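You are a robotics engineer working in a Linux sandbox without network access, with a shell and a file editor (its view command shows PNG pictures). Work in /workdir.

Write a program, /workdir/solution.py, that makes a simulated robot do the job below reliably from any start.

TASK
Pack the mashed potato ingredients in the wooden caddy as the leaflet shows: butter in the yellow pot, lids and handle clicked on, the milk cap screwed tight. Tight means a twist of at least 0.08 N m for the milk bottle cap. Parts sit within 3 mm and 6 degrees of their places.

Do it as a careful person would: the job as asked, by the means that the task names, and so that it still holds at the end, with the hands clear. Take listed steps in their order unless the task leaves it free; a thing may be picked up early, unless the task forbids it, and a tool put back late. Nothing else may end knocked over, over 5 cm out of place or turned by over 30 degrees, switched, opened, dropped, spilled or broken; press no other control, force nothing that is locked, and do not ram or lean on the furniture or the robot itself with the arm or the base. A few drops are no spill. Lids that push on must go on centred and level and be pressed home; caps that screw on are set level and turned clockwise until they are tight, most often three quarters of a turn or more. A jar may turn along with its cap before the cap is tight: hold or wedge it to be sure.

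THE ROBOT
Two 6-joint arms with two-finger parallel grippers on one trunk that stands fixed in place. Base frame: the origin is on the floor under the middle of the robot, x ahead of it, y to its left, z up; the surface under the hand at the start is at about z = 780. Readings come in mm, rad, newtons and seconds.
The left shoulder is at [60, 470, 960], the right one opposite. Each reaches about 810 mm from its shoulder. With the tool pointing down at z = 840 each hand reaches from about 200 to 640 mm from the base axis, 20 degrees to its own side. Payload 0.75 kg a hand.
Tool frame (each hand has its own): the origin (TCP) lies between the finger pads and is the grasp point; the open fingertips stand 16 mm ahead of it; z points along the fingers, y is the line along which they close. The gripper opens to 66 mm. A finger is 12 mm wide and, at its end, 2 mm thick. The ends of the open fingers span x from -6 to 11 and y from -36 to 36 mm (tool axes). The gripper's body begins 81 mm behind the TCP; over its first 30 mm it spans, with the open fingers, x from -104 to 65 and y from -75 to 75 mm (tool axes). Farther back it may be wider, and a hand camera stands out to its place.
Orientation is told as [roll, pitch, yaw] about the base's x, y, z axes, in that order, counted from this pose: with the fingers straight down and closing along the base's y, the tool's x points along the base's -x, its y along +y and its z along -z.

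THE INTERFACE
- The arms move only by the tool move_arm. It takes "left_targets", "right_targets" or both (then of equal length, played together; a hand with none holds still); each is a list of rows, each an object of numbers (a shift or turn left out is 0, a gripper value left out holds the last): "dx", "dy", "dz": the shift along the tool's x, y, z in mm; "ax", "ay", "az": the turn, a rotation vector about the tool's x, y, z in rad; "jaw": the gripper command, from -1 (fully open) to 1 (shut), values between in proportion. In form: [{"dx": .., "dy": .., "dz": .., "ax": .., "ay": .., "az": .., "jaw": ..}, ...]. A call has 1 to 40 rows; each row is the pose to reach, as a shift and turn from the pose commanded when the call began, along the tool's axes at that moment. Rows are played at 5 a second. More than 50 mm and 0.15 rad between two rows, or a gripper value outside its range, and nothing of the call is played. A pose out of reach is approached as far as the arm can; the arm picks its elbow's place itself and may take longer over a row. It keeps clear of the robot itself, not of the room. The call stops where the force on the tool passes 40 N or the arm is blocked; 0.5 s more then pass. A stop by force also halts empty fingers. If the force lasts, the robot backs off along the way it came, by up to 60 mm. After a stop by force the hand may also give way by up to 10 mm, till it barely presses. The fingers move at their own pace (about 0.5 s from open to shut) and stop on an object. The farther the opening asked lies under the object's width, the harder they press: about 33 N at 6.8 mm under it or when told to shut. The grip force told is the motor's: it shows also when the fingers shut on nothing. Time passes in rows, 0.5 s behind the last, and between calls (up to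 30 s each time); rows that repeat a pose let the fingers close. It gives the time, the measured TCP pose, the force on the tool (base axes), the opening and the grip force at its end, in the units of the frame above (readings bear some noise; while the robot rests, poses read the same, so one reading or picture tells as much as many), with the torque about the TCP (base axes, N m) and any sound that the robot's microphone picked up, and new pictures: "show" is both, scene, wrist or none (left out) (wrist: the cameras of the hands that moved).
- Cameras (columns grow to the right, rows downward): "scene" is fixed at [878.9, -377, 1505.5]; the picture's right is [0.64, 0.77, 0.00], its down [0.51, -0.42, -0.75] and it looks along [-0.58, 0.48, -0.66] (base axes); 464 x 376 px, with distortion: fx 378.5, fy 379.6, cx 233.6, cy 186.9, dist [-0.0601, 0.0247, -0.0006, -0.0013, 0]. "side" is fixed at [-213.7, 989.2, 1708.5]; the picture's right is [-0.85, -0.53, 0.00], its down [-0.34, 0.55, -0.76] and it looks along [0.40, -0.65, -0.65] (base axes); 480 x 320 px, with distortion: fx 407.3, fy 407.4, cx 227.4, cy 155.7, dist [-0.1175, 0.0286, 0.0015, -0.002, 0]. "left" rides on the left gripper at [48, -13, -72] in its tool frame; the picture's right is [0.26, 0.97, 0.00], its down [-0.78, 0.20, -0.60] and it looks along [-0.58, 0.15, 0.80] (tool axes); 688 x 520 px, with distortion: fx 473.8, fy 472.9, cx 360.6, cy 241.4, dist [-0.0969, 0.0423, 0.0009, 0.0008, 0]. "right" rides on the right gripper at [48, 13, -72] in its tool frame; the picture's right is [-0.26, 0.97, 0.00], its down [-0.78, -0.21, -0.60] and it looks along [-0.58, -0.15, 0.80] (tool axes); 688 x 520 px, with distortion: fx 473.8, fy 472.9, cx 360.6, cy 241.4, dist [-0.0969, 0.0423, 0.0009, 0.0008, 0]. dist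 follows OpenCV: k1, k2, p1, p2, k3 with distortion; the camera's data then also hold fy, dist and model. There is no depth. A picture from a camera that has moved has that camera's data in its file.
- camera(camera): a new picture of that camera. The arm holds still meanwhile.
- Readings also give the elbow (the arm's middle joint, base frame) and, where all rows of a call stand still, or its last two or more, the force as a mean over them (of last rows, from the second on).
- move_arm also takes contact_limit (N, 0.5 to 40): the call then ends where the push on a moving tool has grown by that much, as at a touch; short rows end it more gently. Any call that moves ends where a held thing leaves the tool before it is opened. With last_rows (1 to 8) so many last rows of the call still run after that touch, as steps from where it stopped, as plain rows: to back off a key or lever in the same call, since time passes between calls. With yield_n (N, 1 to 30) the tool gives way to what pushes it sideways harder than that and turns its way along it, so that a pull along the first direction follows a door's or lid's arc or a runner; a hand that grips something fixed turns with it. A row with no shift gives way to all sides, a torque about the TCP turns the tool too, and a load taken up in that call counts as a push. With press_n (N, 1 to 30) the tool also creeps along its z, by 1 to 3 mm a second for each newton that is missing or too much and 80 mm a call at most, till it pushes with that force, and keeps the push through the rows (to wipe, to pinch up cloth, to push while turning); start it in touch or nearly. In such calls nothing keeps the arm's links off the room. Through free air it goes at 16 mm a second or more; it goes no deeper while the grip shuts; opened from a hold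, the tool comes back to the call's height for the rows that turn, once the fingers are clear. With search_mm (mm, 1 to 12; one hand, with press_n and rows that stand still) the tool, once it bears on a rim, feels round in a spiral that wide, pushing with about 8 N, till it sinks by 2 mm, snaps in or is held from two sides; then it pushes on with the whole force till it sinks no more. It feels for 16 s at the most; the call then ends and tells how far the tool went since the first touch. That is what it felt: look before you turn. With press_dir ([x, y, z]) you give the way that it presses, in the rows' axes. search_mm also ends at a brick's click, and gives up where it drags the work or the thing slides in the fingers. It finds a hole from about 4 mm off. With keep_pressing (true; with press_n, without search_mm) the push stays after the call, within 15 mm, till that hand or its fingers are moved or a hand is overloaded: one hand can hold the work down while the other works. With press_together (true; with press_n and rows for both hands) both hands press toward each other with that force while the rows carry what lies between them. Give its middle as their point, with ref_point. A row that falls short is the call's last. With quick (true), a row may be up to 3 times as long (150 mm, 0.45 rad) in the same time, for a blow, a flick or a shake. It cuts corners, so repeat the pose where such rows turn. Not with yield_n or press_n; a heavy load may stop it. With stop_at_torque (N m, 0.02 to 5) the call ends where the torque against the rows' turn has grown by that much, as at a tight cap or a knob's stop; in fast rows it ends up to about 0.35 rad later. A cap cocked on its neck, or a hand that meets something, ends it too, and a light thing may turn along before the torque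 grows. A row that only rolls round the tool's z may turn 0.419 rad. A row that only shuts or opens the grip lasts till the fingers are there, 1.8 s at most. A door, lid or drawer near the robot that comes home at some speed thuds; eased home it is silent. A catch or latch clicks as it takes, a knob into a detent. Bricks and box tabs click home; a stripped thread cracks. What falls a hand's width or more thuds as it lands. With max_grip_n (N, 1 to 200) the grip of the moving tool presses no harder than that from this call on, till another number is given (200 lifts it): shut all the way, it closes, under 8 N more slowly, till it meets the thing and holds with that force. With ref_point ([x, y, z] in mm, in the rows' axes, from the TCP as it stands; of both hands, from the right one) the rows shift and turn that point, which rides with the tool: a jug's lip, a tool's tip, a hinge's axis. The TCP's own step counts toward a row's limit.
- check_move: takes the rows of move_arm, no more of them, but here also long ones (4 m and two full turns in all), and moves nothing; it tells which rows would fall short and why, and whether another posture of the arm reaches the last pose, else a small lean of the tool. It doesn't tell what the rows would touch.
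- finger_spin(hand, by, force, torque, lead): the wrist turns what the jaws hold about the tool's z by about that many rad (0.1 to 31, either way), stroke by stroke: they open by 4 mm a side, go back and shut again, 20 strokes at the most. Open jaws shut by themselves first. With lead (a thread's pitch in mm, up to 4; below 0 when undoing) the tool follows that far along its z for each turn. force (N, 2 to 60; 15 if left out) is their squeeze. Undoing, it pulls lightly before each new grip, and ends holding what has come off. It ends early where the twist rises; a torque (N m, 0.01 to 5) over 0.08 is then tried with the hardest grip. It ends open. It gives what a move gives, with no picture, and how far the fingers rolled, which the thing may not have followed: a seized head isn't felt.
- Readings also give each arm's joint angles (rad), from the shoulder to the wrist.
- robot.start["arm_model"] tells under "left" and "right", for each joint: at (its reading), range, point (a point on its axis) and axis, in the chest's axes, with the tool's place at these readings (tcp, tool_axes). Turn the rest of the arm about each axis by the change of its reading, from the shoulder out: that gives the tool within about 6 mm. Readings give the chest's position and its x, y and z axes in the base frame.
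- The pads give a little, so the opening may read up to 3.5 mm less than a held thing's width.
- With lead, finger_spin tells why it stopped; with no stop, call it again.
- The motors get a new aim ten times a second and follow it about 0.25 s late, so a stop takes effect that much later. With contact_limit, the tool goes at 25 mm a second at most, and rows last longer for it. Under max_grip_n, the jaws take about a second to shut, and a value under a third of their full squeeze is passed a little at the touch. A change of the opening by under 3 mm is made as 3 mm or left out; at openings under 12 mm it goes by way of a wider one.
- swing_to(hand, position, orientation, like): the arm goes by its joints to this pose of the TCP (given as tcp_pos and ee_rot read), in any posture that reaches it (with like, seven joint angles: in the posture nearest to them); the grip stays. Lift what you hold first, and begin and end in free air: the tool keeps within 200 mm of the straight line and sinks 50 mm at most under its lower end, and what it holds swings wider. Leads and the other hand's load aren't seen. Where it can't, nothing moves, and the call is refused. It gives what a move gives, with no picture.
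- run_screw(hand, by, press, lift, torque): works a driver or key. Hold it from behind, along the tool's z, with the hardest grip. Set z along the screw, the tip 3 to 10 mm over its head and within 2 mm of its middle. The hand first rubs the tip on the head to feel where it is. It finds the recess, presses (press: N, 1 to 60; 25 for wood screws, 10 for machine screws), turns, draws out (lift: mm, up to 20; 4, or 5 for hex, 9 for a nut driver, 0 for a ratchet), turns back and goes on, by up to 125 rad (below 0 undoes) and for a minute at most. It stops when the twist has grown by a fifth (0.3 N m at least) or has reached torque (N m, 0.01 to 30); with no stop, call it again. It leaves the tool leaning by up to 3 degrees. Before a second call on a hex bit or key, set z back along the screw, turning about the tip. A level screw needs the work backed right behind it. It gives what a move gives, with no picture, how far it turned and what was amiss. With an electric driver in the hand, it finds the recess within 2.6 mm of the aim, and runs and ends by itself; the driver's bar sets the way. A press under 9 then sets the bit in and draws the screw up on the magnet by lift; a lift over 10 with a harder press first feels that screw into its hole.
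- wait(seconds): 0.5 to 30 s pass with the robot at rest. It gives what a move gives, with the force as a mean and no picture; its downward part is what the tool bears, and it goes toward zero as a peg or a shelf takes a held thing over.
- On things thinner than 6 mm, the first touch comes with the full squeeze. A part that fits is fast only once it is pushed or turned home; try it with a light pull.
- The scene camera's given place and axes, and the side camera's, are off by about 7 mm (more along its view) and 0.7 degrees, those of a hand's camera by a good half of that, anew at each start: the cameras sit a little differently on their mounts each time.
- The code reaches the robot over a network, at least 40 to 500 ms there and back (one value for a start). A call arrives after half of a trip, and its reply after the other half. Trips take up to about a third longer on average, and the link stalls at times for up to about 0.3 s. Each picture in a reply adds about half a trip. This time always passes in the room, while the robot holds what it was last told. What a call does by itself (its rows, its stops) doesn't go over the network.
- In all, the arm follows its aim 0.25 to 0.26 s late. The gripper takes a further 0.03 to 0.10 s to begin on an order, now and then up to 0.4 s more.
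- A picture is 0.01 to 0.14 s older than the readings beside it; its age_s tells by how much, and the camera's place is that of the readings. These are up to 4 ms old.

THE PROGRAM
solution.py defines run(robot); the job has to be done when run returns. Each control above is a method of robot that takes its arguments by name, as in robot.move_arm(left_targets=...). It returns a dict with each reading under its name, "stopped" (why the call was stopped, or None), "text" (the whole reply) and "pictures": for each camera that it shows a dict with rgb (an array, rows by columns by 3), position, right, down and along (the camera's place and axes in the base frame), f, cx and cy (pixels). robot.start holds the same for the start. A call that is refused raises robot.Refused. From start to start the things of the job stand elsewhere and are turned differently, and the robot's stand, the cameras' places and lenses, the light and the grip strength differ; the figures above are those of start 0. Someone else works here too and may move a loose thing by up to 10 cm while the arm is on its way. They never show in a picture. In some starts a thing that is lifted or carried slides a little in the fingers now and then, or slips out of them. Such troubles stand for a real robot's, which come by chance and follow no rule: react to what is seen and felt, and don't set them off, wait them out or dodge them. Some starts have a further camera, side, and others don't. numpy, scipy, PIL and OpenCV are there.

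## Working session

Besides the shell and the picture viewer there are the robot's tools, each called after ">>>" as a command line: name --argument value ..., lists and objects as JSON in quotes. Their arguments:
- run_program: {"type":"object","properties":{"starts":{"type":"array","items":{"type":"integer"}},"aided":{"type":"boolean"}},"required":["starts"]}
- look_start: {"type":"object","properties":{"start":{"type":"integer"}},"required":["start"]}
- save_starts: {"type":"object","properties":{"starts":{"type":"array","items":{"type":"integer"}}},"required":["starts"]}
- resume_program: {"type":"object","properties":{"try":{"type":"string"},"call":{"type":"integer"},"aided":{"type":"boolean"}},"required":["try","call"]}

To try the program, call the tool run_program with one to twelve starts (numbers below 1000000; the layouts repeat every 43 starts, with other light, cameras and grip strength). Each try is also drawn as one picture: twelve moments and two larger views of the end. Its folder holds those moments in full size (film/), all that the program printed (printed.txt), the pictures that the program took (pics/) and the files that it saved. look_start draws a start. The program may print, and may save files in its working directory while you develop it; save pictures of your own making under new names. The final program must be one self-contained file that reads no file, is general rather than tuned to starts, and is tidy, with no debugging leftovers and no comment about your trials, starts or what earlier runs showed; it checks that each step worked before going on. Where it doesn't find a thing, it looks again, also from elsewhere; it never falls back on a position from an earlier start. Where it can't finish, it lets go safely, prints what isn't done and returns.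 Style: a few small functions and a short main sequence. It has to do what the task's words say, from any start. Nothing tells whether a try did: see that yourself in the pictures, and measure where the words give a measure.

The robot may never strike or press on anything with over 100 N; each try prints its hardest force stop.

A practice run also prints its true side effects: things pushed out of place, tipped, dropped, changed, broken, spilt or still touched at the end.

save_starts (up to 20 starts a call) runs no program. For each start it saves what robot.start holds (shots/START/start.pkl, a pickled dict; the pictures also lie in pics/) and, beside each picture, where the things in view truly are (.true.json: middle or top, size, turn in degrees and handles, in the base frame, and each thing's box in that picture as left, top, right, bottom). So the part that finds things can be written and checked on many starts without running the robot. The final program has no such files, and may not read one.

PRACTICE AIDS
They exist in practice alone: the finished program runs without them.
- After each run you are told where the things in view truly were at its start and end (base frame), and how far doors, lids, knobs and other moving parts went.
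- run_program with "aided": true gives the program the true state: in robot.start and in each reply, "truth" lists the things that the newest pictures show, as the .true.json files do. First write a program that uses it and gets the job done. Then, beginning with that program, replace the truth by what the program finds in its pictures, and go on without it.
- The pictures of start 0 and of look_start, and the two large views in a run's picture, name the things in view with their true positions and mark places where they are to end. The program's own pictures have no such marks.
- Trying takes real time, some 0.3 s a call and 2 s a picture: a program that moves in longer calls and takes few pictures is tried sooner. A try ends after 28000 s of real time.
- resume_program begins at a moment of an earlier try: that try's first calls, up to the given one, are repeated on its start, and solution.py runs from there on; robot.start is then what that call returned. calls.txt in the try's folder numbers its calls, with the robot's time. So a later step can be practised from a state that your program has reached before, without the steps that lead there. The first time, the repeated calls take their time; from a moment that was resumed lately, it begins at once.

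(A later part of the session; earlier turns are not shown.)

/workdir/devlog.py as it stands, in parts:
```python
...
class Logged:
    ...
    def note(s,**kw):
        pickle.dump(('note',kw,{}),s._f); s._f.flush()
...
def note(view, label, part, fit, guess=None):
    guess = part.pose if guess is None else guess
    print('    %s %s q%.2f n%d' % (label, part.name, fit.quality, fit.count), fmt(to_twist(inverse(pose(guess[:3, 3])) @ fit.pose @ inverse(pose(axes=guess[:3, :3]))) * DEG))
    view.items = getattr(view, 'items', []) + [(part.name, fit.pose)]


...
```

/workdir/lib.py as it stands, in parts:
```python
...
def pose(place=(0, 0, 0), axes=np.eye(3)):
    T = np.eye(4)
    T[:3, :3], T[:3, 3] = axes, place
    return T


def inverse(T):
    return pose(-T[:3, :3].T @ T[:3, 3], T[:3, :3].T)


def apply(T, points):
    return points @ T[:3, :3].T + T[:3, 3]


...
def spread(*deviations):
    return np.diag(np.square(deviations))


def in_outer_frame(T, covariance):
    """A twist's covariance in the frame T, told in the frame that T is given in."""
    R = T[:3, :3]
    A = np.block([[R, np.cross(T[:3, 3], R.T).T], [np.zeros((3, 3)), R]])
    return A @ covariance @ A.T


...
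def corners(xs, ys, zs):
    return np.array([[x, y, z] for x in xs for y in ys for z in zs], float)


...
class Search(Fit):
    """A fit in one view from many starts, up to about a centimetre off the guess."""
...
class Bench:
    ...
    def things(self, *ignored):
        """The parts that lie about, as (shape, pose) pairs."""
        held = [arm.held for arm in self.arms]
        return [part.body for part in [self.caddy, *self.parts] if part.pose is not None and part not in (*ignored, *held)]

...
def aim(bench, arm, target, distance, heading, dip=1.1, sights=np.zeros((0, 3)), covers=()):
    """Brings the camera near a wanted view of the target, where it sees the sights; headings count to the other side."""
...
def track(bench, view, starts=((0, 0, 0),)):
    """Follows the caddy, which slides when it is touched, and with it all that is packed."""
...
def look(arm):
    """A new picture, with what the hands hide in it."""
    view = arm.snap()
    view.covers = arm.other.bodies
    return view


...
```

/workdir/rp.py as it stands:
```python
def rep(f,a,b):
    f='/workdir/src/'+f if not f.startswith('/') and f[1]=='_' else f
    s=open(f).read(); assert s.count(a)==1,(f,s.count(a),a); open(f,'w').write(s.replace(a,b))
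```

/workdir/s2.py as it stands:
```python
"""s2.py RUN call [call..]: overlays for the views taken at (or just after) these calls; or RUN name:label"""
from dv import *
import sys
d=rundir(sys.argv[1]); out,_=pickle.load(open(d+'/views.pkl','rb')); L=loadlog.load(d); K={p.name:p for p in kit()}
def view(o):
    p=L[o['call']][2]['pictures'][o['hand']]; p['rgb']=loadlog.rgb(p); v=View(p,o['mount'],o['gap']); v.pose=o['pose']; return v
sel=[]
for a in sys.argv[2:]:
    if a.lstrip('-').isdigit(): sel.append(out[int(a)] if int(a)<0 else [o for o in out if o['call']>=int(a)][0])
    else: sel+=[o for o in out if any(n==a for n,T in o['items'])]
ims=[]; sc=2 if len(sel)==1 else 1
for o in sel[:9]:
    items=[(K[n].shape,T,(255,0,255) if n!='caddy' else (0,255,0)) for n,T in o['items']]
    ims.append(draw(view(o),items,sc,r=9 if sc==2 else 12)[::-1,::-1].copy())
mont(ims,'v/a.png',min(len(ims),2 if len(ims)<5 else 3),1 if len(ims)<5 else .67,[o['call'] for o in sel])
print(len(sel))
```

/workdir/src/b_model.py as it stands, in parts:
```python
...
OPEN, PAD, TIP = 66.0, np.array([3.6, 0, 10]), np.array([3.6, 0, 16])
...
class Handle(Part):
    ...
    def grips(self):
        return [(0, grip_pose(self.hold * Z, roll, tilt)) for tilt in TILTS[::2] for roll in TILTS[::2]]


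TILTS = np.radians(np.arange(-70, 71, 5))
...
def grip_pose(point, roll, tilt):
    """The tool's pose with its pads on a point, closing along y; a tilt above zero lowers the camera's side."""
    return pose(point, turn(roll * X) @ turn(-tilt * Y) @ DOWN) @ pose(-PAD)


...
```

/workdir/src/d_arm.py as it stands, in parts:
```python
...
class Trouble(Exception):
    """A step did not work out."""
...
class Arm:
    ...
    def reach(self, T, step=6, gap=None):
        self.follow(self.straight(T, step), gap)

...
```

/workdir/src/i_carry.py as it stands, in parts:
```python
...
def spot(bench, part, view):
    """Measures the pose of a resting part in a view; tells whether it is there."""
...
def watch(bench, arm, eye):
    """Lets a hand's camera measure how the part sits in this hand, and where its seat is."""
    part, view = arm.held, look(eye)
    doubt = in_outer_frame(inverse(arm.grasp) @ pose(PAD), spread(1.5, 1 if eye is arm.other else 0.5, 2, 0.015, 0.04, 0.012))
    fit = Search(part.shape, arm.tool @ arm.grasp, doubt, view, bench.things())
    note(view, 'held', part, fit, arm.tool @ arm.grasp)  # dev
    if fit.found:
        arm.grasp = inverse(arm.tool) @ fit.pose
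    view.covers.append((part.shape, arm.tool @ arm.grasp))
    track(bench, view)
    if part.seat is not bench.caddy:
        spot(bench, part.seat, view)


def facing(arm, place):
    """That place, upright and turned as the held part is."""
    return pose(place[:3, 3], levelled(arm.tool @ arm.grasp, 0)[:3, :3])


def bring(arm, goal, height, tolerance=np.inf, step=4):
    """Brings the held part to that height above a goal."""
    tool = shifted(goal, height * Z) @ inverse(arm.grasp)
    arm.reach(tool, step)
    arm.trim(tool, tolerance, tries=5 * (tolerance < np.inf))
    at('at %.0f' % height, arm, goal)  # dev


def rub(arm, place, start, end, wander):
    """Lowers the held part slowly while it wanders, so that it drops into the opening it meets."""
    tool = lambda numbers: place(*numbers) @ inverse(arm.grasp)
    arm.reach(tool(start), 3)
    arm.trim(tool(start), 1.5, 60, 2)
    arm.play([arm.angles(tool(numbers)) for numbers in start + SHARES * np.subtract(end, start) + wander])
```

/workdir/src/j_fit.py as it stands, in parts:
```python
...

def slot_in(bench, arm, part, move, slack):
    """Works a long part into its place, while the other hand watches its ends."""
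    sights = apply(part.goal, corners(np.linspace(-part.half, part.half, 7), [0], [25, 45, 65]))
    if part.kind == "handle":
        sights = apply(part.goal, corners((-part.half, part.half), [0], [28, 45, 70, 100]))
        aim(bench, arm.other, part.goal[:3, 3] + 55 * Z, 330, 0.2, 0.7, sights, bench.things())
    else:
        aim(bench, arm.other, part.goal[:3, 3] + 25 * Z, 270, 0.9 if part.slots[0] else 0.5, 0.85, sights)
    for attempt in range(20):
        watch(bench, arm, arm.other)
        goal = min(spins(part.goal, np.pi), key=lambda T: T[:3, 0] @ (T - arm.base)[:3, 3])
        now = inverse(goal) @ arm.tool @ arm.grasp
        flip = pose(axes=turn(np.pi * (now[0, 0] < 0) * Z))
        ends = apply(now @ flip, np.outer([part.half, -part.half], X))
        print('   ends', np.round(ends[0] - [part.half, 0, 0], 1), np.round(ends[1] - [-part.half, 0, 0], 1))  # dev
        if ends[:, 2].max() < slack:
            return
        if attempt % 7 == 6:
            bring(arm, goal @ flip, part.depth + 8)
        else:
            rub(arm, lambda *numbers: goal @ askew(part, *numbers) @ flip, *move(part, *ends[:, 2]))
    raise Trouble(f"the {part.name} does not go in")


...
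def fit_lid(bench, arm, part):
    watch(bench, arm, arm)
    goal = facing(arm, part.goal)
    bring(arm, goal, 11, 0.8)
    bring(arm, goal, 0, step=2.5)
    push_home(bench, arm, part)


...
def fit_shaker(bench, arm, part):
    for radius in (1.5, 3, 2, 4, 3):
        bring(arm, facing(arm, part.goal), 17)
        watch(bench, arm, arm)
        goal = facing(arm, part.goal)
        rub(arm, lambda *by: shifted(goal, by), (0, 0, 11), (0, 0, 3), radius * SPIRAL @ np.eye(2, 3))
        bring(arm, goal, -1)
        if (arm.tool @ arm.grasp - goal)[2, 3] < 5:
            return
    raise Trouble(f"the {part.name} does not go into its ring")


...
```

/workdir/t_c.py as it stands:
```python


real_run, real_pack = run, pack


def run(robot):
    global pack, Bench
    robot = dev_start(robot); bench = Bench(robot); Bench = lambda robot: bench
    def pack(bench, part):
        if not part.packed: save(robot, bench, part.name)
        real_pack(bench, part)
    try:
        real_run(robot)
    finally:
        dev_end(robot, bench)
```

View /workdir/v/a.png

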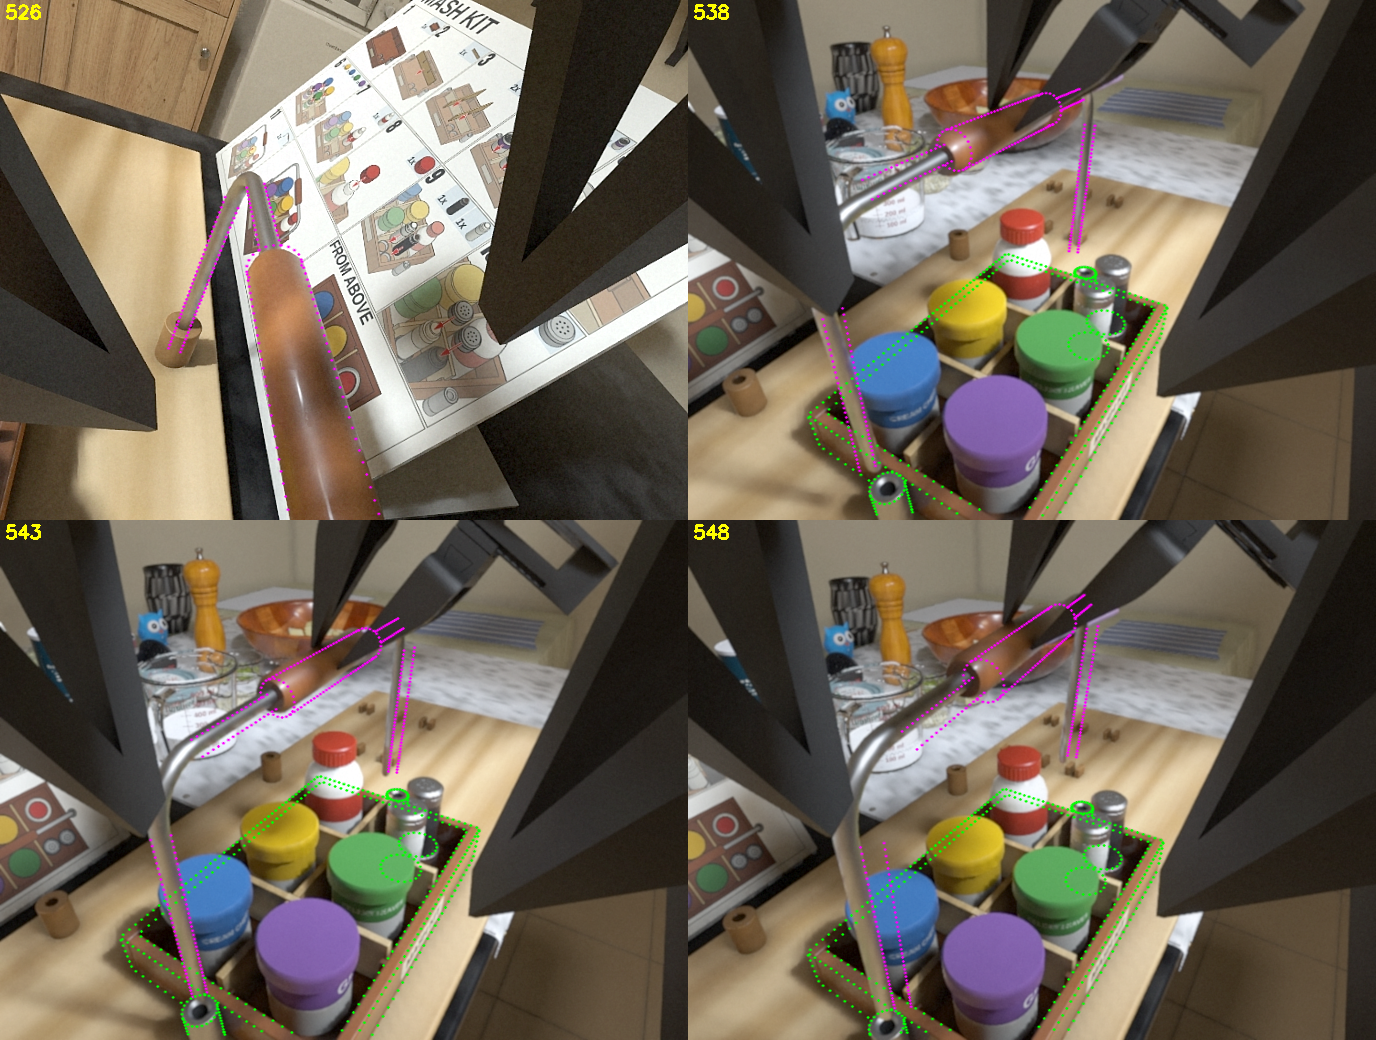

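```bash
cd /workdir; python3 - <<'EOF'
from rp import rep
rep('i_carry.py','''    """Lets a hand's camera measure how the part sits in this hand, and where its seat is."""
    part, view = arm.held, look(eye)
    doubt = in_outer_frame(inverse(arm.grasp) @ pose(PAD), spread(1.5, 1 if eye is arm.other else 0.5, 2, 0.015, 0.04, 0.012))
    fit = Search(part.shape, arm.tool @ arm.grasp, doubt, view, bench.things())
    note(view, 'held', part, fit, arm.tool @ arm.grasp)  # dev
    if fit.found:
        arm.grasp = inverse(arm.tool) @ fit.pose
    view.covers.append((part.shape, arm.tool @ arm.grasp))
    track(bench, view)
    if part.seat is not bench.caddy:
        spot(bench, part.seat, view)
''','''    """Lets a hand's camera measure how the part sits in this hand, and where its seat is; tells whether it could."""
    part, view, fits = arm.held, look(eye), []
    doubt = in_outer_frame(inverse(arm.grasp) @ pose(PAD), spread(1.5, 1 if eye is arm.other else 0.5, 2, 0.015, 0.04, 0.012))
    for scale in (1, 2.5, 5):
        fit = Search(part.shape, arm.tool @ arm.grasp, doubt * scale ** 2, view, bench.things())
        note(view, 'held', part, fit, arm.tool @ arm.grasp)  # dev
        fits += [(fit.quality - 0.015 * scale, fit.pose)] * int(fit.found)
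        if fit.found and fit.quality > 0.7:
            break
    if fits:
        arm.grasp = inverse(arm.tool) @ max(fits, key=first)[1]
    view.covers.append((part.shape, arm.tool @ arm.grasp))
    return bool(fits) and track(bench, view) and (part.seat is bench.caddy or spot(bench, part.seat, view))


def sight(bench, arm):
    """Measures the held part and its place with the hand's own camera; gives the place, turned as the part is."""
    for back in (0, 15, 30):
        if back:
            arm.reach(arm.tool @ pose([10, 0, -back]))
        if watch(bench, arm, arm):
            return facing(arm, arm.held.goal)
    raise Trouble(f"the {arm.held.name} or its place is not to be seen")
''')
rep('j_fit.py','''    watch(bench, arm, arm)
    goal = facing(arm, part.goal)
    bring(arm, goal, 11, 0.8)
''','''    goal = sight(bench, arm)
    bring(arm, goal, 11, 0.8)
''')
rep('j_fit.py','''    watch(bench, arm, arm)
    bring(arm, facing(arm, part.goal), part.depth + 8, 2.5)
''','''    bring(arm, sight(bench, arm), part.depth + 8, 2.5)
''')
rep('j_fit.py','''    watch(bench, arm, arm)
    goal = facing(arm, part.goal)
    fingers =''','''    goal = sight(bench, arm)
    fingers =''')
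rep('j_fit.py','''        watch(bench, arm, arm)
        goal = facing(arm, part.goal)
        rub(''','''        goal = sight(bench, arm)
        rub(''')
rep('j_fit.py','''    for radius in (1.5, 3, 2, 4, 3):
''','''    bring(arm, sight(bench, arm), part.depth + 8)
    for radius in (1.5, 3, 2, 4, 3):
''')
rep('j_fit.py','''    watch(bench, arm, arm)
    goal = facing(arm, part.goal)
    bring(arm, goal, 15, 0.8)
''','''    goal = sight(bench, arm)
    bring(arm, goal, 15, 0.8)
''')
rep('j_fit.py','''def slot_in(bench, arm, part, move, slack):
    """Works a long part into its place, while the other hand watches its ends."""
    sights = apply(part.goal, corners(np.linspace(-part.half, part.half, 7), [0], [25, 45, 65]))
    if part.kind == "handle":
        sights = apply(part.goal, corners((-part.half, part.half), [0], [28, 45, 70, 100]))
        aim(bench, arm.other, part.goal[:3, 3] + 55 * Z, 330, 0.2, 0.7, sights, bench.things())
    else:
        aim(bench, arm.other, part.goal[:3, 3] + 25 * Z, 270, 0.9 if part.slots[0] else 0.5, 0.85, sights)
    for attempt in range(20):
        watch(bench, arm, arm.other)
''','''def observe(bench, eye, part, swing):
    """Brings the free hand's camera to where it sees both ends of a long part above its place."""
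    if part.kind == "handle":
        sights = apply(part.goal, corners((-part.half, part.half), [0], [28, 45, 70, 100]))
        aim(bench, eye, part.goal[:3, 3] + 55 * Z, 330, 0.2 + swing, 0.7, sights, bench.things())
    else:
        sights = apply(part.goal, corners(np.linspace(-part.half, part.half, 7), [0], [25, 45, 65]))
        aim(bench, eye, part.goal[:3, 3] + 25 * Z, 270, (0.9 if part.slots[0] else 0.5) + swing, 0.85, sights)


def slot_in(bench, arm, part, move, slack):
    """Works a long part into its place, while the other hand watches its ends."""
    observe(bench, arm.other, part, 0)
    for attempt in range(20):
        if not watch(bench, arm, arm.other):
            observe(bench, arm.other, part, 0.6 * np.cos(2 * attempt))
            continue
''')
rep('b_model.py','''        return [(0, grip_pose(self.hold * Z, roll, tilt)) for tilt in TILTS[::2] for roll in TILTS[::2]]
''','''        return [(0, grip_pose(self.hold * Z, roll, tilt) @ pose(5 * Z)) for tilt in TILTS[::2] for roll in TILTS[::2]]
''')
EOF
./build.sh t_c.py
```

```text
1879 solution.py
```

>>> run_program --starts '[3,9,20,0]' --aided true

```text
start 3: the program ran to its end; ended at 1807 s after 760 calls; force stops 0; side effects: none; picture: runs/037_start3/film.png
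truly, at the start (base frame, mm): long divider middle [660.0, -330.0, 811.0], turned -90.0 degrees; short divider middle [615.0, -330.0, 811.0], turned -90.0 degrees; short divider middle [570.0, -330.0, 811.0], turned -90.0 degrees; garlic pot middle [453.0, 325.0, 820.0], turned -90.0 degrees; celery leaves pot middle [453.0, 240.0, 820.0], turned -90.0 degrees; cream cheese pot middle [453.0, 155.0, 820.0], turned -90.0 degrees; butter pot middle [543.0, 325.0, 820.0], turned -90.0 degrees; butter cube middle [543.0, 240.0, 804.0], turned -78.0 degrees; small milk bottle middle [463.0, -245.0, 837.0], turned -90.0 degrees; salt shaker middle [573.0, -522.0, 794.0], turned 178.0 degrees; pepper shaker middle [518.0, -527.0, 811.0], turned 108.0 degrees; purple pot lid middle [633.0, 240.0, 798.0], turned -90.0 degrees; green pot lid middle [543.0, 155.0, 798.0], turned -90.0 degrees; blue pot lid middle [633.0, 325.0, 798.0], turned -90.0 degrees; yellow pot lid middle [633.0, 155.0, 798.0], turned -90.0 degrees; milk bottle cap middle [448.0, -315.0, 799.0], turned -90.0 degrees
truly, at the end (base frame, mm): long divider middle [515.0, -38.0, 817.0], turned -86.0 degrees; short divider middle [519.0, -75.0, 817.0], turned -176.0 degrees; short divider middle [513.0, -1.0, 817.0], turned -176.0 degrees; garlic pot middle [474.0, 32.0, 826.0], turned -95.0 degrees; celery leaves pot middle [478.0, -42.0, 826.0], turned -167.0 degrees; cream cheese pot middle [549.0, 37.0, 826.0], turned -66.0 degrees; butter pot middle [554.0, -36.0, 826.0], turned -45.0 degrees; butter cube middle [553.0, -32.0, 826.0], turned -73.0 degrees; small milk bottle middle [557.0, -109.0, 843.0], turned 155.0 degrees; salt shaker middle [483.0, -97.0, 829.0], turned -75.0 degrees; pepper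 shaker middle [486.0, -132.0, 829.0], turned -160.0 degrees; purple pot lid middle [474.0, 32.0, 853.0], turned -109.0 degrees; green pot lid middle [478.0, -42.0, 853.0], turned -74.0 degrees; blue pot lid middle [549.0, 37.0, 853.0], turned -111.0 degrees; yellow pot lid middle [554.0, -36.0, 853.0], turned -82.0 degrees; milk bottle cap middle [557.0, -109.0, 885.0], turned -59.0 degrees
  held handle q0.57 n237 [10.1 -8.6 -1.7 -0.2 -2.9 -0.2]
    track caddy q0.76 n398 [-0.1 0.1 -0.1 0.1 -0.0 0.0]
   ends [ 2.1 18.1 11.8] [ 2.1 18.8  8.9]
    held handle q0.59 n221 [4.6 5.1 -0.6 1.1 -1.8 1.2]
    held handle q0.61 n222 [2.1 8.0 -0.8 1.9 -0.7 2.9]
    held handle q0.54 n231 [-6.7 2.0 -0.3 1.9 2.9 3.4]
    track caddy q0.75 n387 [-0.1 0.0 -0.1 -0.0 0.0 -0.0]
   ends [-5.9  8.  -4.4] [-5.6 -2.4  3.3]
    press 8 
    press 14 
    press 19 
    press 20 
    press 26 
    press 31 
    press 36 
    press 42 
Trying again: the handle does not snap home
handle right True cost 0.55 tilt 28 t1751 call 725
    spot handle q0.10 n166 [0.3 0.7 1.3 0.0 0.1 -0.1]
Trying again: the handle is not where it was, or out of reach
handle right True cost 0.55 tilt 28 t1762 call 729
    spot handle q0.12 n169 [-1.8 0.7 -0.1 -0.0 -0.1 -0.8]
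Trying again: the handle is not where it was, or out of reach
handle right True cost 0.55 tilt 28 t1766 call 732
    spot handle q0.11 n163 [1.6 0.1 1.3 -0.0 0.1 -0.1]
Trying again: the handle is not where it was, or out of reach
handle right True cost 0.55 tilt 28 t1770 call 735
    spot handle q0.12 n166 [2.1 -0.0 0.8 0.0 0.2 0.0]
Trying again: the handle is not where it was, or out of reach
handle right True cost 0.55 tilt 28 t1774 call 738
    spot handle q0.12 n168 [-0.0 0.3 -0.4 -0.0 -0.1 -0.3]
Trying again: the handle is not where it was, or out of reach
handle right True cost 0.55 tilt 28 t1778 call 741
    spot handle q0.10 n165 [0.4 -0.2 0.3 -0.0 -0.0 0.1]
Trying again: the handle is not where it was, or out of reach
handle right True cost 0.55 tilt 28 t1782 call 744
    spot handle q0.13 n163 [1.5 0.2 0.1 -0.0 0.0 0.2]
Trying again: the handle is not where it was, or out of reach
handle right True cost 0.55 tilt 28 t1785 call 747
    spot handle q0.10 n171 [1.9 0.5 1.1 -0.1 0.0 0.1]
Trying again: the handle is not where it was, or out of reach
handle right True cost 0.55 tilt 28 t1789 call 750
    spot handle q0.13 n168 [2.4 0.6 0.6 -0.0 0.2 0.2]
Trying again: the handle is not where it was, or out of reach
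handle right True cost 0.55 tilt 28 t1793 call 753
    spot handle q0.12 n168 [2.5 -0.9 1.1 -0.1 0.0 0.2]
Trying again: the handle is not where it was, or out of reach
handle right True cost 0.55 tilt 28 t1797 call 756
    spot handle q0.11 n166 [0.4 -0.3 1.5 -0.0 0.0 -0.1]
Trying again: the handle is not where it was, or out of reach
Given up: the handle does not come to sit in its place. Not packed: handle

start 9: the program ran to its end; ended at 2938 s after 1095 calls; force stops 0; side effects: none; picture: runs/037_start9/film.png
truly, at the start (base frame, mm): long divider middle [660.0, -230.0, 811.0], turned -90.0 degrees; short divider middle [615.0, -230.0, 811.0], turned -90.0 degrees; short divider middle [570.0, -230.0, 811.0], turned -90.0 degrees; garlic pot middle [453.0, 425.0, 820.0], turned -90.0 degrees; celery leaves pot middle [453.0, 340.0, 820.0], turned -90.0 degrees; cream cheese pot middle [453.0, 255.0, 820.0], turned -90.0 degrees; butter pot middle [521.0, 430.0, 820.0], turned -77.0 degrees; butter cube middle [543.0, 340.0, 804.0], turned -78.0 degrees; small milk bottle middle [463.0, -145.0, 837.0], turned -90.0 degrees; salt shaker middle [580.0, -399.0, 811.0], turned 92.0 degrees; pepper shaker middle [429.0, -414.0, 811.0], turned -175.0 degrees; purple pot lid middle [633.0, 340.0, 798.0], turned -90.0 degrees; green pot lid middle [543.0, 255.0, 798.0], turned -90.0 degrees; blue pot lid middle [606.0, 475.0, 797.0], turned 127.0 degrees; yellow pot lid middle [633.0, 255.0, 798.0], turned -90.0 degrees; milk bottle cap middle [448.0, -215.0, 799.0], turned -90.0 degrees
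truly, at the end (base frame, mm): long divider middle [515.0, 102.0, 817.0], turned -85.0 degrees; short divider middle [519.0, 65.0, 817.0], turned -175.0 degrees; short divider middle [512.0, 138.0, 817.0], turned 5.0 degrees; garlic pot middle [473.0, 170.0, 826.0], turned -119.0 degrees; celery leaves pot middle [479.0, 95.0, 826.0], turned -107.0 degrees; cream cheese pot middle [547.0, 174.0, 826.0], turned -101.0 degrees; butter pot middle [556.0, 105.0, 826.0], turned -175.0 degrees; butter cube middle [555.0, 105.0, 826.0], turned -132.0 degrees; small milk bottle middle [568.0, 42.0, 843.0], turned -121.0 degrees; salt shaker middle [580.0, -399.0, 811.0], turned 92.0 degrees; pepper shaker middle [429.0, -414.0, 811.0], turned -175.0 degrees; purple pot lid middle [473.0, 170.0, 853.0], turned -111.0 degrees; green pot lid middle [479.0, 95.0, 853.0], turned -110.0 degrees; blue pot lid middle [547.0, 174.0, 853.0], turned 24.0 degrees; yellow pot lid middle [556.0, 105.0, 853.0], turned -114.0 degrees; milk bottle cap middle [728.0, -8.0, 787.0], turned 125.0 degrees
-0.01 0.0 
    stroke 14 turns 1.56 twist -0.01 0.0 
    stroke 14 turns 1.78 twist -0.00 0.0 
    stroke 14 turns 2.01 twist 0.00 0.0 
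    stroke 14 turns 2.23 twist -0.02 0.0 
    stroke 14 turns 2.45 twist -0.03 0.0 
    stroke 14 turns 2.67 twist 0.04 0.0 
    stroke 14 turns 2.90 twist 0.05 0.0 
    stroke 14 turns 3.12 twist 0.01 0.0 
    stroke 14 turns 3.34 twist -0.01 0.0 
    stroke 14 turns 3.57 twist -0.01 0.0 
    stroke 14 turns 3.79 twist -0.04 0.0 
    stroke 14 turns 4.01 twist 0.04 0.0 
Trying again: the cap does not get tight
    seek milk cap 0.44 [205.4 -58.6 -11.6 0.3]
    seek milk cap 0.46 [205.2 -57.9 -11.7 0.3]
milk cap left True cost inf False t2154 call 804
Trying again: the milk cap is not where it was, or out of reach
    seek milk cap 0.28 [181.2 -62.1 -5.5 33.1]
    seek milk cap 0.49 [207.9 -57.3 -11.2 0.2]
milk cap left True cost inf False t2218 call 828
Trying again: the milk cap is not where it was, or out of reach
    seek milk cap 0.32 [187.3 -69.2 -1.4 32.4]
    seek milk cap 0.50 [209.3 -56.5 -10.9 0.2]
milk cap left True cost inf False t2280 call 852
Trying again: the milk cap is not where it was, or out of reach
    seek milk cap 0.38 [208.0 -59.0 -10.4 0.4]
    seek milk cap 0.45 [209.6 -56.5 -11.0 0.1]
milk cap left True cost inf False t2342 call 876
Trying again: the milk cap is not where it was, or out of reach
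    seek milk cap 0.29 [179.1 -62.0 -2.1 31.5]
    seek milk cap 0.38 [190.4 -62.7 -6.8 27.9]
    seek milk cap 0.41 [193.2 -47.7 -5.4 28.7]
Trying again: the milk cap is not to be seen
    seek milk cap 0.28 [174.8 -75.0 -2.5 45.1]
    seek milk cap 0.38 [209.1 -56.5 -10.9 0.0]
    seek milk cap 0.41 [193.2 -48.5 -5.4 28.6]
Trying again: the milk cap is not to be seen
    seek milk cap 0.32 [183.2 -57.4 -7.0 32.9]
    seek milk cap 0.38 [209.3 -56.3 -10.9 0.1]
    seek milk cap 0.37 [209.9 -57.3 -11.9 0.2]
Trying again: the milk cap is not to be seen
    seek milk cap 0.31 [181.6 -61.4 -5.5 34.9]
    seek milk cap 0.37 [208.7 -56.8 -10.7 0.1]
    seek milk cap 0.43 [194.9 -50.6 -5.4 24.9]
milk cap left True cost inf False t2810 call 1050
Trying again: the milk cap is not where it was, or out of reach
    seek milk cap 0.30 [180.9 -60.6 -4.8 33.9]
    seek milk cap 0.38 [179.3 -76.8 1.6 35.0]
    seek milk cap 0.38 [209.0 -56.9 -11.4 0.1]
Trying again: the milk cap is not to be seen
Given up: the milk cap does not come to sit in its place. Not packed: milk cap, salt, pepper, salt top, pepper top, handle

start 20: the program ran to its end; ended at 1099 s after 394 calls; force stops 0; side effects: none; picture: runs/037_start20/film.png
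truly, at the start (base frame, mm): long divider middle [510.0, -230.0, 811.0], turned -90.0 degrees; short divider middle [465.0, -230.0, 811.0], turned -90.0 degrees; short divider middle [420.0, -230.0, 811.0], turned -90.0 degrees; garlic pot middle [316.0, 518.0, 805.0], turned 180.0 degrees; celery leaves pot middle [303.0, 340.0, 820.0], turned -90.0 degrees; cream cheese pot middle [303.0, 255.0, 820.0], turned -90.0 degrees; butter pot middle [393.0, 425.0, 820.0], turned -90.0 degrees; butter cube middle [538.0, 209.0, 804.0], turned 88.0 degrees; small milk bottle middle [313.0, -145.0, 837.0], turned -90.0 degrees; salt shaker middle [262.0, -401.0, 811.0], turned -152.0 degrees; pepper shaker middle [325.0, -396.0, 811.0], turned 152.0 degrees; purple pot lid middle [483.0, 340.0, 798.0], turned -90.0 degrees; green pot lid middle [393.0, 255.0, 798.0], turned -90.0 degrees; blue pot lid middle [486.0, 465.0, 798.0], turned -26.0 degrees; yellow pot lid middle [483.0, 255.0, 798.0], turned -90.0 degrees; milk bottle cap middle [412.0, -119.0, 799.0], turned -82.0 degrees
truly, at the end (base frame, mm): long divider middle [350.0, 53.0, 817.0], turned -84.0 degrees; short divider middle [466.0, -230.0, 811.0], turned -90.0 degrees; short divider middle [371.0, -177.0, 811.0], turned -90.0 degrees; garlic pot middle [316.0, 518.0, 805.0], turned 180.0 degrees; celery leaves pot middle [303.0, 340.0, 820.0], turned -90.0 degrees; cream cheese pot middle [303.0, 255.0, 820.0], turned -90.0 degrees; butter pot middle [393.0, 425.0, 820.0], turned -90.0 degrees; butter cube middle [539.0, 209.0, 804.0], turned 88.0 degrees; small milk bottle middle [314.0, -145.0, 837.0], turned -90.0 degrees; salt shaker middle [262.0, -401.0, 811.0], turned -152.0 degrees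; pepper shaker middle [325.0, -396.0, 811.0], turned 152.0 degrees; purple pot lid middle [483.0, 340.0, 798.0], turned -90.0 degrees; green pot lid middle [394.0, 255.0, 798.0], turned -90.0 degrees; blue pot lid middle [486.0, 465.0, 798.0], turned -26.0 degrees; yellow pot lid middle [483.0, 255.0, 798.0], turned -90.0 degrees; milk bottle cap middle [413.0, -119.0, 799.0], turned -82.0 degrees
 3.8 
left short divider right True cost 0.98 tilt 25 t795 call 271
    spot left short divider q0.79 n150 [2.8 0.8 0.9 -0.0 -0.2 0.1]
    grip [-0.1 0.0 -0.5 -0.1 -0.1 -0.1] F [-0.6 0.2 -0.4] gap 3.8 
Trying again: the left hand finds no free way
    at 8 [-0.3 0.5 7.3 -0.1 0.2 0.0] F [0.8 0.6 -0.7] gap 3.8 
    at 0 [-0.3 -0.2 0.6 0.0 0.0 -0.0] F [1.0 1.1 1.4] gap 3.8 
left short divider right True cost 0.98 tilt 25 t844 call 291
    spot left short divider q0.77 n148 [3.1 0.1 1.0 0.0 -0.2 0.2]
    grip [1.1 -0.4 0.8 0.1 0.4 -0.1] F [-0.2 -0.8 0.0] gap 3.8 
Trying again: the left hand finds no free way
    at 8 [0.2 -0.7 7.4 -0.0 0.0 -0.0] F [0.5 0.1 -0.6] gap 3.8 
    at 0 [0.2 -0.3 0.8 -0.1 -0.0 -0.0] F [-1.0 0.1 2.5] gap 3.8 
left short divider right True cost 0.98 tilt 25 t896 call 313
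    spot left short divider q0.77 n150 [3.5 -0.4 0.6 0.1 -0.2 -0.1]
    grip [-0.5 0.6 0.1 0.0 -0.1 0.0] F [1.8 0.6 1.8] gap 3.8 
Trying again: the left hand finds no free way
    at 8 [0.6 -1.2 8.6 -0.0 -0.0 -0.0] F [-0.6 0.3 -0.5] gap 3.8 
    at 0 [-0.1 -0.3 0.6 0.1 -0.0 0.0] F [-0.2 -1.2 2.6] gap 3.8 
left short divider right True cost 0.98 tilt 25 t943 call 332
    spot left short divider q0.79 n148 [3.1 -0.0 0.8 0.1 -0.2 -0.3]
    grip [-0.3 0.5 0.0 -0.2 -0.1 -0.1] F [0.2 -0.1 -0.1] gap 3.8 
Trying again: the left hand finds no free way
    at 8 [0.5 -0.4 7.4 0.1 0.1 0.0] F [1.1 0.0 -0.7] gap 3.8 
    at 0 [-0.2 0.4 0.5 -0.1 -0.0 -0.0] F [-0.9 -0.4 -1.2] gap 3.8 
left short divider right True cost 0.98 tilt 25 t992 call 351
    spot left short divider q0.78 n149 [2.9 0.4 1.0 0.0 -0.1 0.1]
    grip [-0.8 0.6 -0.8 0.2 -0.2 0.1] F [-0.1 -0.1 0.8] gap 3.8 
Trying again: the left hand finds no free way
    at 8 [1.5 -1.1 7.0 -0.2 0.1 0.0] F [0.8 -0.1 0.1] gap 3.8 
    at 0 [-0.3 0.5 1.1 0.2 -0.2 -0.0] F [-0.2 1.2 -0.7] gap 3.8 
left short divider right True cost 0.98 tilt 25 t1042 call 372
    spot left short divider q0.79 n149 [1.7 1.0 1.2 0.0 -0.2 -0.0]
    grip [1.1 0.3 0.4 -0.1 0.2 0.0] F [-1.2 -0.1 1.0] gap 3.8 
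Trying again: the left hand finds no free way
Given up: the left short divider does not come to sit in its place. Not packed: left short divider, right short divider, yellow pot, green pot, blue pot, purple pot, butter, yellow lid, green lid, blue lid, purple lid, milk bottle, milk cap, salt, pepper, salt top, pepper top, handle
    at 8 [0.3 -0.7 7.0 -0.3 0.1 -0.0] F [0.8 0.0 -1.3] gap 3.8 
    at 0 [0.3 1.9 1.5 0.2 -0.1 -0.0] F [-0.2 0.7 -1.6] gap 3.8

start 0: the program ran to its end; ended at 2015 s after 841 calls; force stops 0; side effects: none; picture: runs/037_start0/film.png
truly, at the start (base frame, mm): long divider middle [460.0, -180.0, 811.0], turned -90.0 degrees; short divider middle [415.0, -180.0, 811.0], turned -90.0 degrees; short divider middle [370.0, -180.0, 811.0], turned -90.0 degrees; garlic pot middle [262.0, 501.0, 820.0], turned 151.0 degrees; celery leaves pot middle [253.0, 390.0, 820.0], turned -90.0 degrees; cream cheese pot middle [253.0, 305.0, 820.0], turned -90.0 degrees; butter pot middle [342.0, 464.0, 820.0], turned 167.0 degrees; butter cube middle [343.0, 390.0, 804.0], turned -78.0 degrees; small milk bottle middle [263.0, -95.0, 837.0], turned -90.0 degrees; salt shaker middle [308.0, -220.0, 823.0], turned -90.0 degrees; pepper shaker middle [361.0, -343.0, 811.0], turned -156.0 degrees; purple pot lid middle [433.0, 390.0, 798.0], turned -90.0 degrees; green pot lid middle [343.0, 305.0, 798.0], turned -90.0 degrees; blue pot lid middle [433.0, 475.0, 798.0], turned -90.0 degrees; yellow pot lid middle [433.0, 305.0, 798.0], turned -90.0 degrees; milk bottle cap middle [259.0, -335.0, 794.0], turned -33.0 degrees
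truly, at the end (base frame, mm): long divider middle [305.0, 95.0, 817.0], turned -88.0 degrees; short divider middle [308.0, 58.0, 817.0], turned -178.0 degrees; short divider middle [304.0, 132.0, 817.0], turned 2.0 degrees; garlic pot middle [267.0, 167.0, 826.0], turned 99.0 degrees; celery leaves pot middle [269.0, 93.0, 826.0], turned -106.0 degrees; cream cheese pot middle [341.0, 170.0, 826.0], turned -97.0 degrees; butter pot middle [344.0, 95.0, 826.0], turned 123.0 degrees; butter cube middle [344.0, 96.0, 826.0], turned -147.0 degrees; small milk bottle middle [346.0, 23.0, 843.0], turned 97.0 degrees; salt shaker middle [272.0, 37.0, 829.0], turned -66.0 degrees; pepper shaker middle [272.0, 2.0, 829.0], turned -107.0 degrees; purple pot lid middle [267.0, 167.0, 853.0], turned -139.0 degrees; green pot lid middle [269.0, 93.0, 853.0], turned -138.0 degrees; blue pot lid middle [341.0, 170.0, 853.0], turned -142.0 degrees; yellow pot lid middle [344.0, 95.0, 853.0], turned -152.0 degrees; milk bottle cap middle [346.0, 23.0, 885.0], turned 154.0 degrees
 salt top q0.86 n78 [-0.5 0.1 0.4 0.1 -0.1 0.0]
    off salt top [0.5 0.0 0.6]
    track caddy q0.71 n526 [-0.2 -1.1 0.8 -0.2 -0.1 -0.2]
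    spot pepper top q0.77 n78 [-0.2 -0.2 0.3 0.0 -0.0 0.0]
    off pepper top [0.0 -0.4 0.0]
handle left True cost 0.10 tilt 10 t1855 call 791
    spot handle q0.70 n177 [-0.4 2.7 1.5 0.1 -0.0 0.1]
    grip [-0.5 0.8 -0.8 -0.2 -0.1 -0.1] F [3.6 -2.8 2.8] gap 18.5 
    held handle q0.67 n254 [0.3 -2.1 -1.5 0.3 -0.2 0.3]
    held handle q0.67 n254 [0.6 -2.1 -1.3 0.3 -0.5 0.4]
    held handle q0.61 n251 [5.6 -2.4 -0.3 0.4 -3.0 0.4]
    track caddy q0.78 n524 [0.4 0.6 -1.3 0.1 0.4 0.0]
   ends [-2.8 -1.5 41.6] [-2.8 -3.5 40.7]
    held handle q0.72 n256 [-0.9 -1.8 0.2 -0.9 0.2 0.3]
    track caddy q0.78 n529 [-0.1 0.4 0.4 0.1 -0.0 0.1]
   ends [-0.3 -0.1 13.2] [ 0.3 -0.7 31.1]
    held handle q0.71 n259 [-4.4 -7.2 0.7 -2.9 1.6 -0.7]
    track caddy q0.80 n514 [-0.1 -1.6 -0.2 -0.0 -0.0 0.1]
   ends [-1.  -1.5 12.7] [-0.7  0.6 24.9]
    held handle q0.68 n251 [-3.0 -8.0 1.2 -3.2 1.1 -0.9]
    held handle q0.63 n246 [4.6 -0.4 -5.1 -2.4 1.1 -0.7]
    held handle q0.70 n251 [-4.9 -8.2 1.0 -3.4 2.1 -1.3]
    track caddy q0.80 n505 [-0.3 -2.8 0.5 -0.0 -0.0 0.2]
   ends [-0.7 -1.7 11.6] [-0.3  2.8 24.4]
    held handle q0.70 n233 [-4.7 -7.8 0.5 -3.6 1.8 -0.7]
    held handle q0.62 n225 [1.0 -3.6 -3.3 -2.5 1.3 0.2]
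    held handle q0.54 n216 [7.0 -2.3 -4.1 -5.5 1.0 -0.9]
    track caddy q0.79 n510 [-0.6 -2.5 -0.2 0.1 0.1 0.2]
   ends [-0.9 -1.4 10.4] [-0.5  0.2 24.6]
    held handle q0.70 n187 [-0.3 -6.0 0.2 -2.4 0.1 -0.1]
    track caddy q0.78 n524 [-0.3 -1.7 -0.2 -0.1 -0.0 0.2]
   ends [ 0.1 -0.6  6.5] [ 0.2 -1.7 13.4]
    held handle q0.73 n183 [1.7 1.7 0.4 0.7 -0.4 0.2]
    track caddy q0.79 n539 [-0.1 -0.0 -0.0 -0.0 0.0 -0.0]
   ends [ 0.6 -1.   4. ] [ 0.6 -1.3  1.5]
    press 8 
    press 14 snap
Trying again: the right hand finds no free way
Trying again: the right hand finds no free way
Trying again: the right hand finds no free way
Trying again: the right hand finds no free way
Trying again: the right hand finds no free way
Trying again: the right hand finds no free way
Trying again: the right hand finds no free way
Trying again: the right hand finds no free way
Trying again: the right hand finds no free way
Trying again: the right hand finds no free way
Trying again: the right hand finds no free way
Trying again: the right hand finds no free way
Given up: the yellow lid does not come to sit in its place. Not packed: nothing
```

```bash
cd /workdir; for d in runs/037*; do ls -l --time-style=+%T $d/solution.py $d/views.pkl | awk '{print $6,$7}'; done
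```

```text
23:49:56 runs/037_start0/solution.py
00:37:49 runs/037_start0/views.pkl
23:49:55 runs/037_start20/solution.py
00:15:56 runs/037_start20/views.pkl
23:49:55 runs/037_start3/solution.py
00:30:17 runs/037_start3/views.pkl
23:49:55 runs/037_start9/solution.py
00:48:59 runs/037_start9/views.pkl
```

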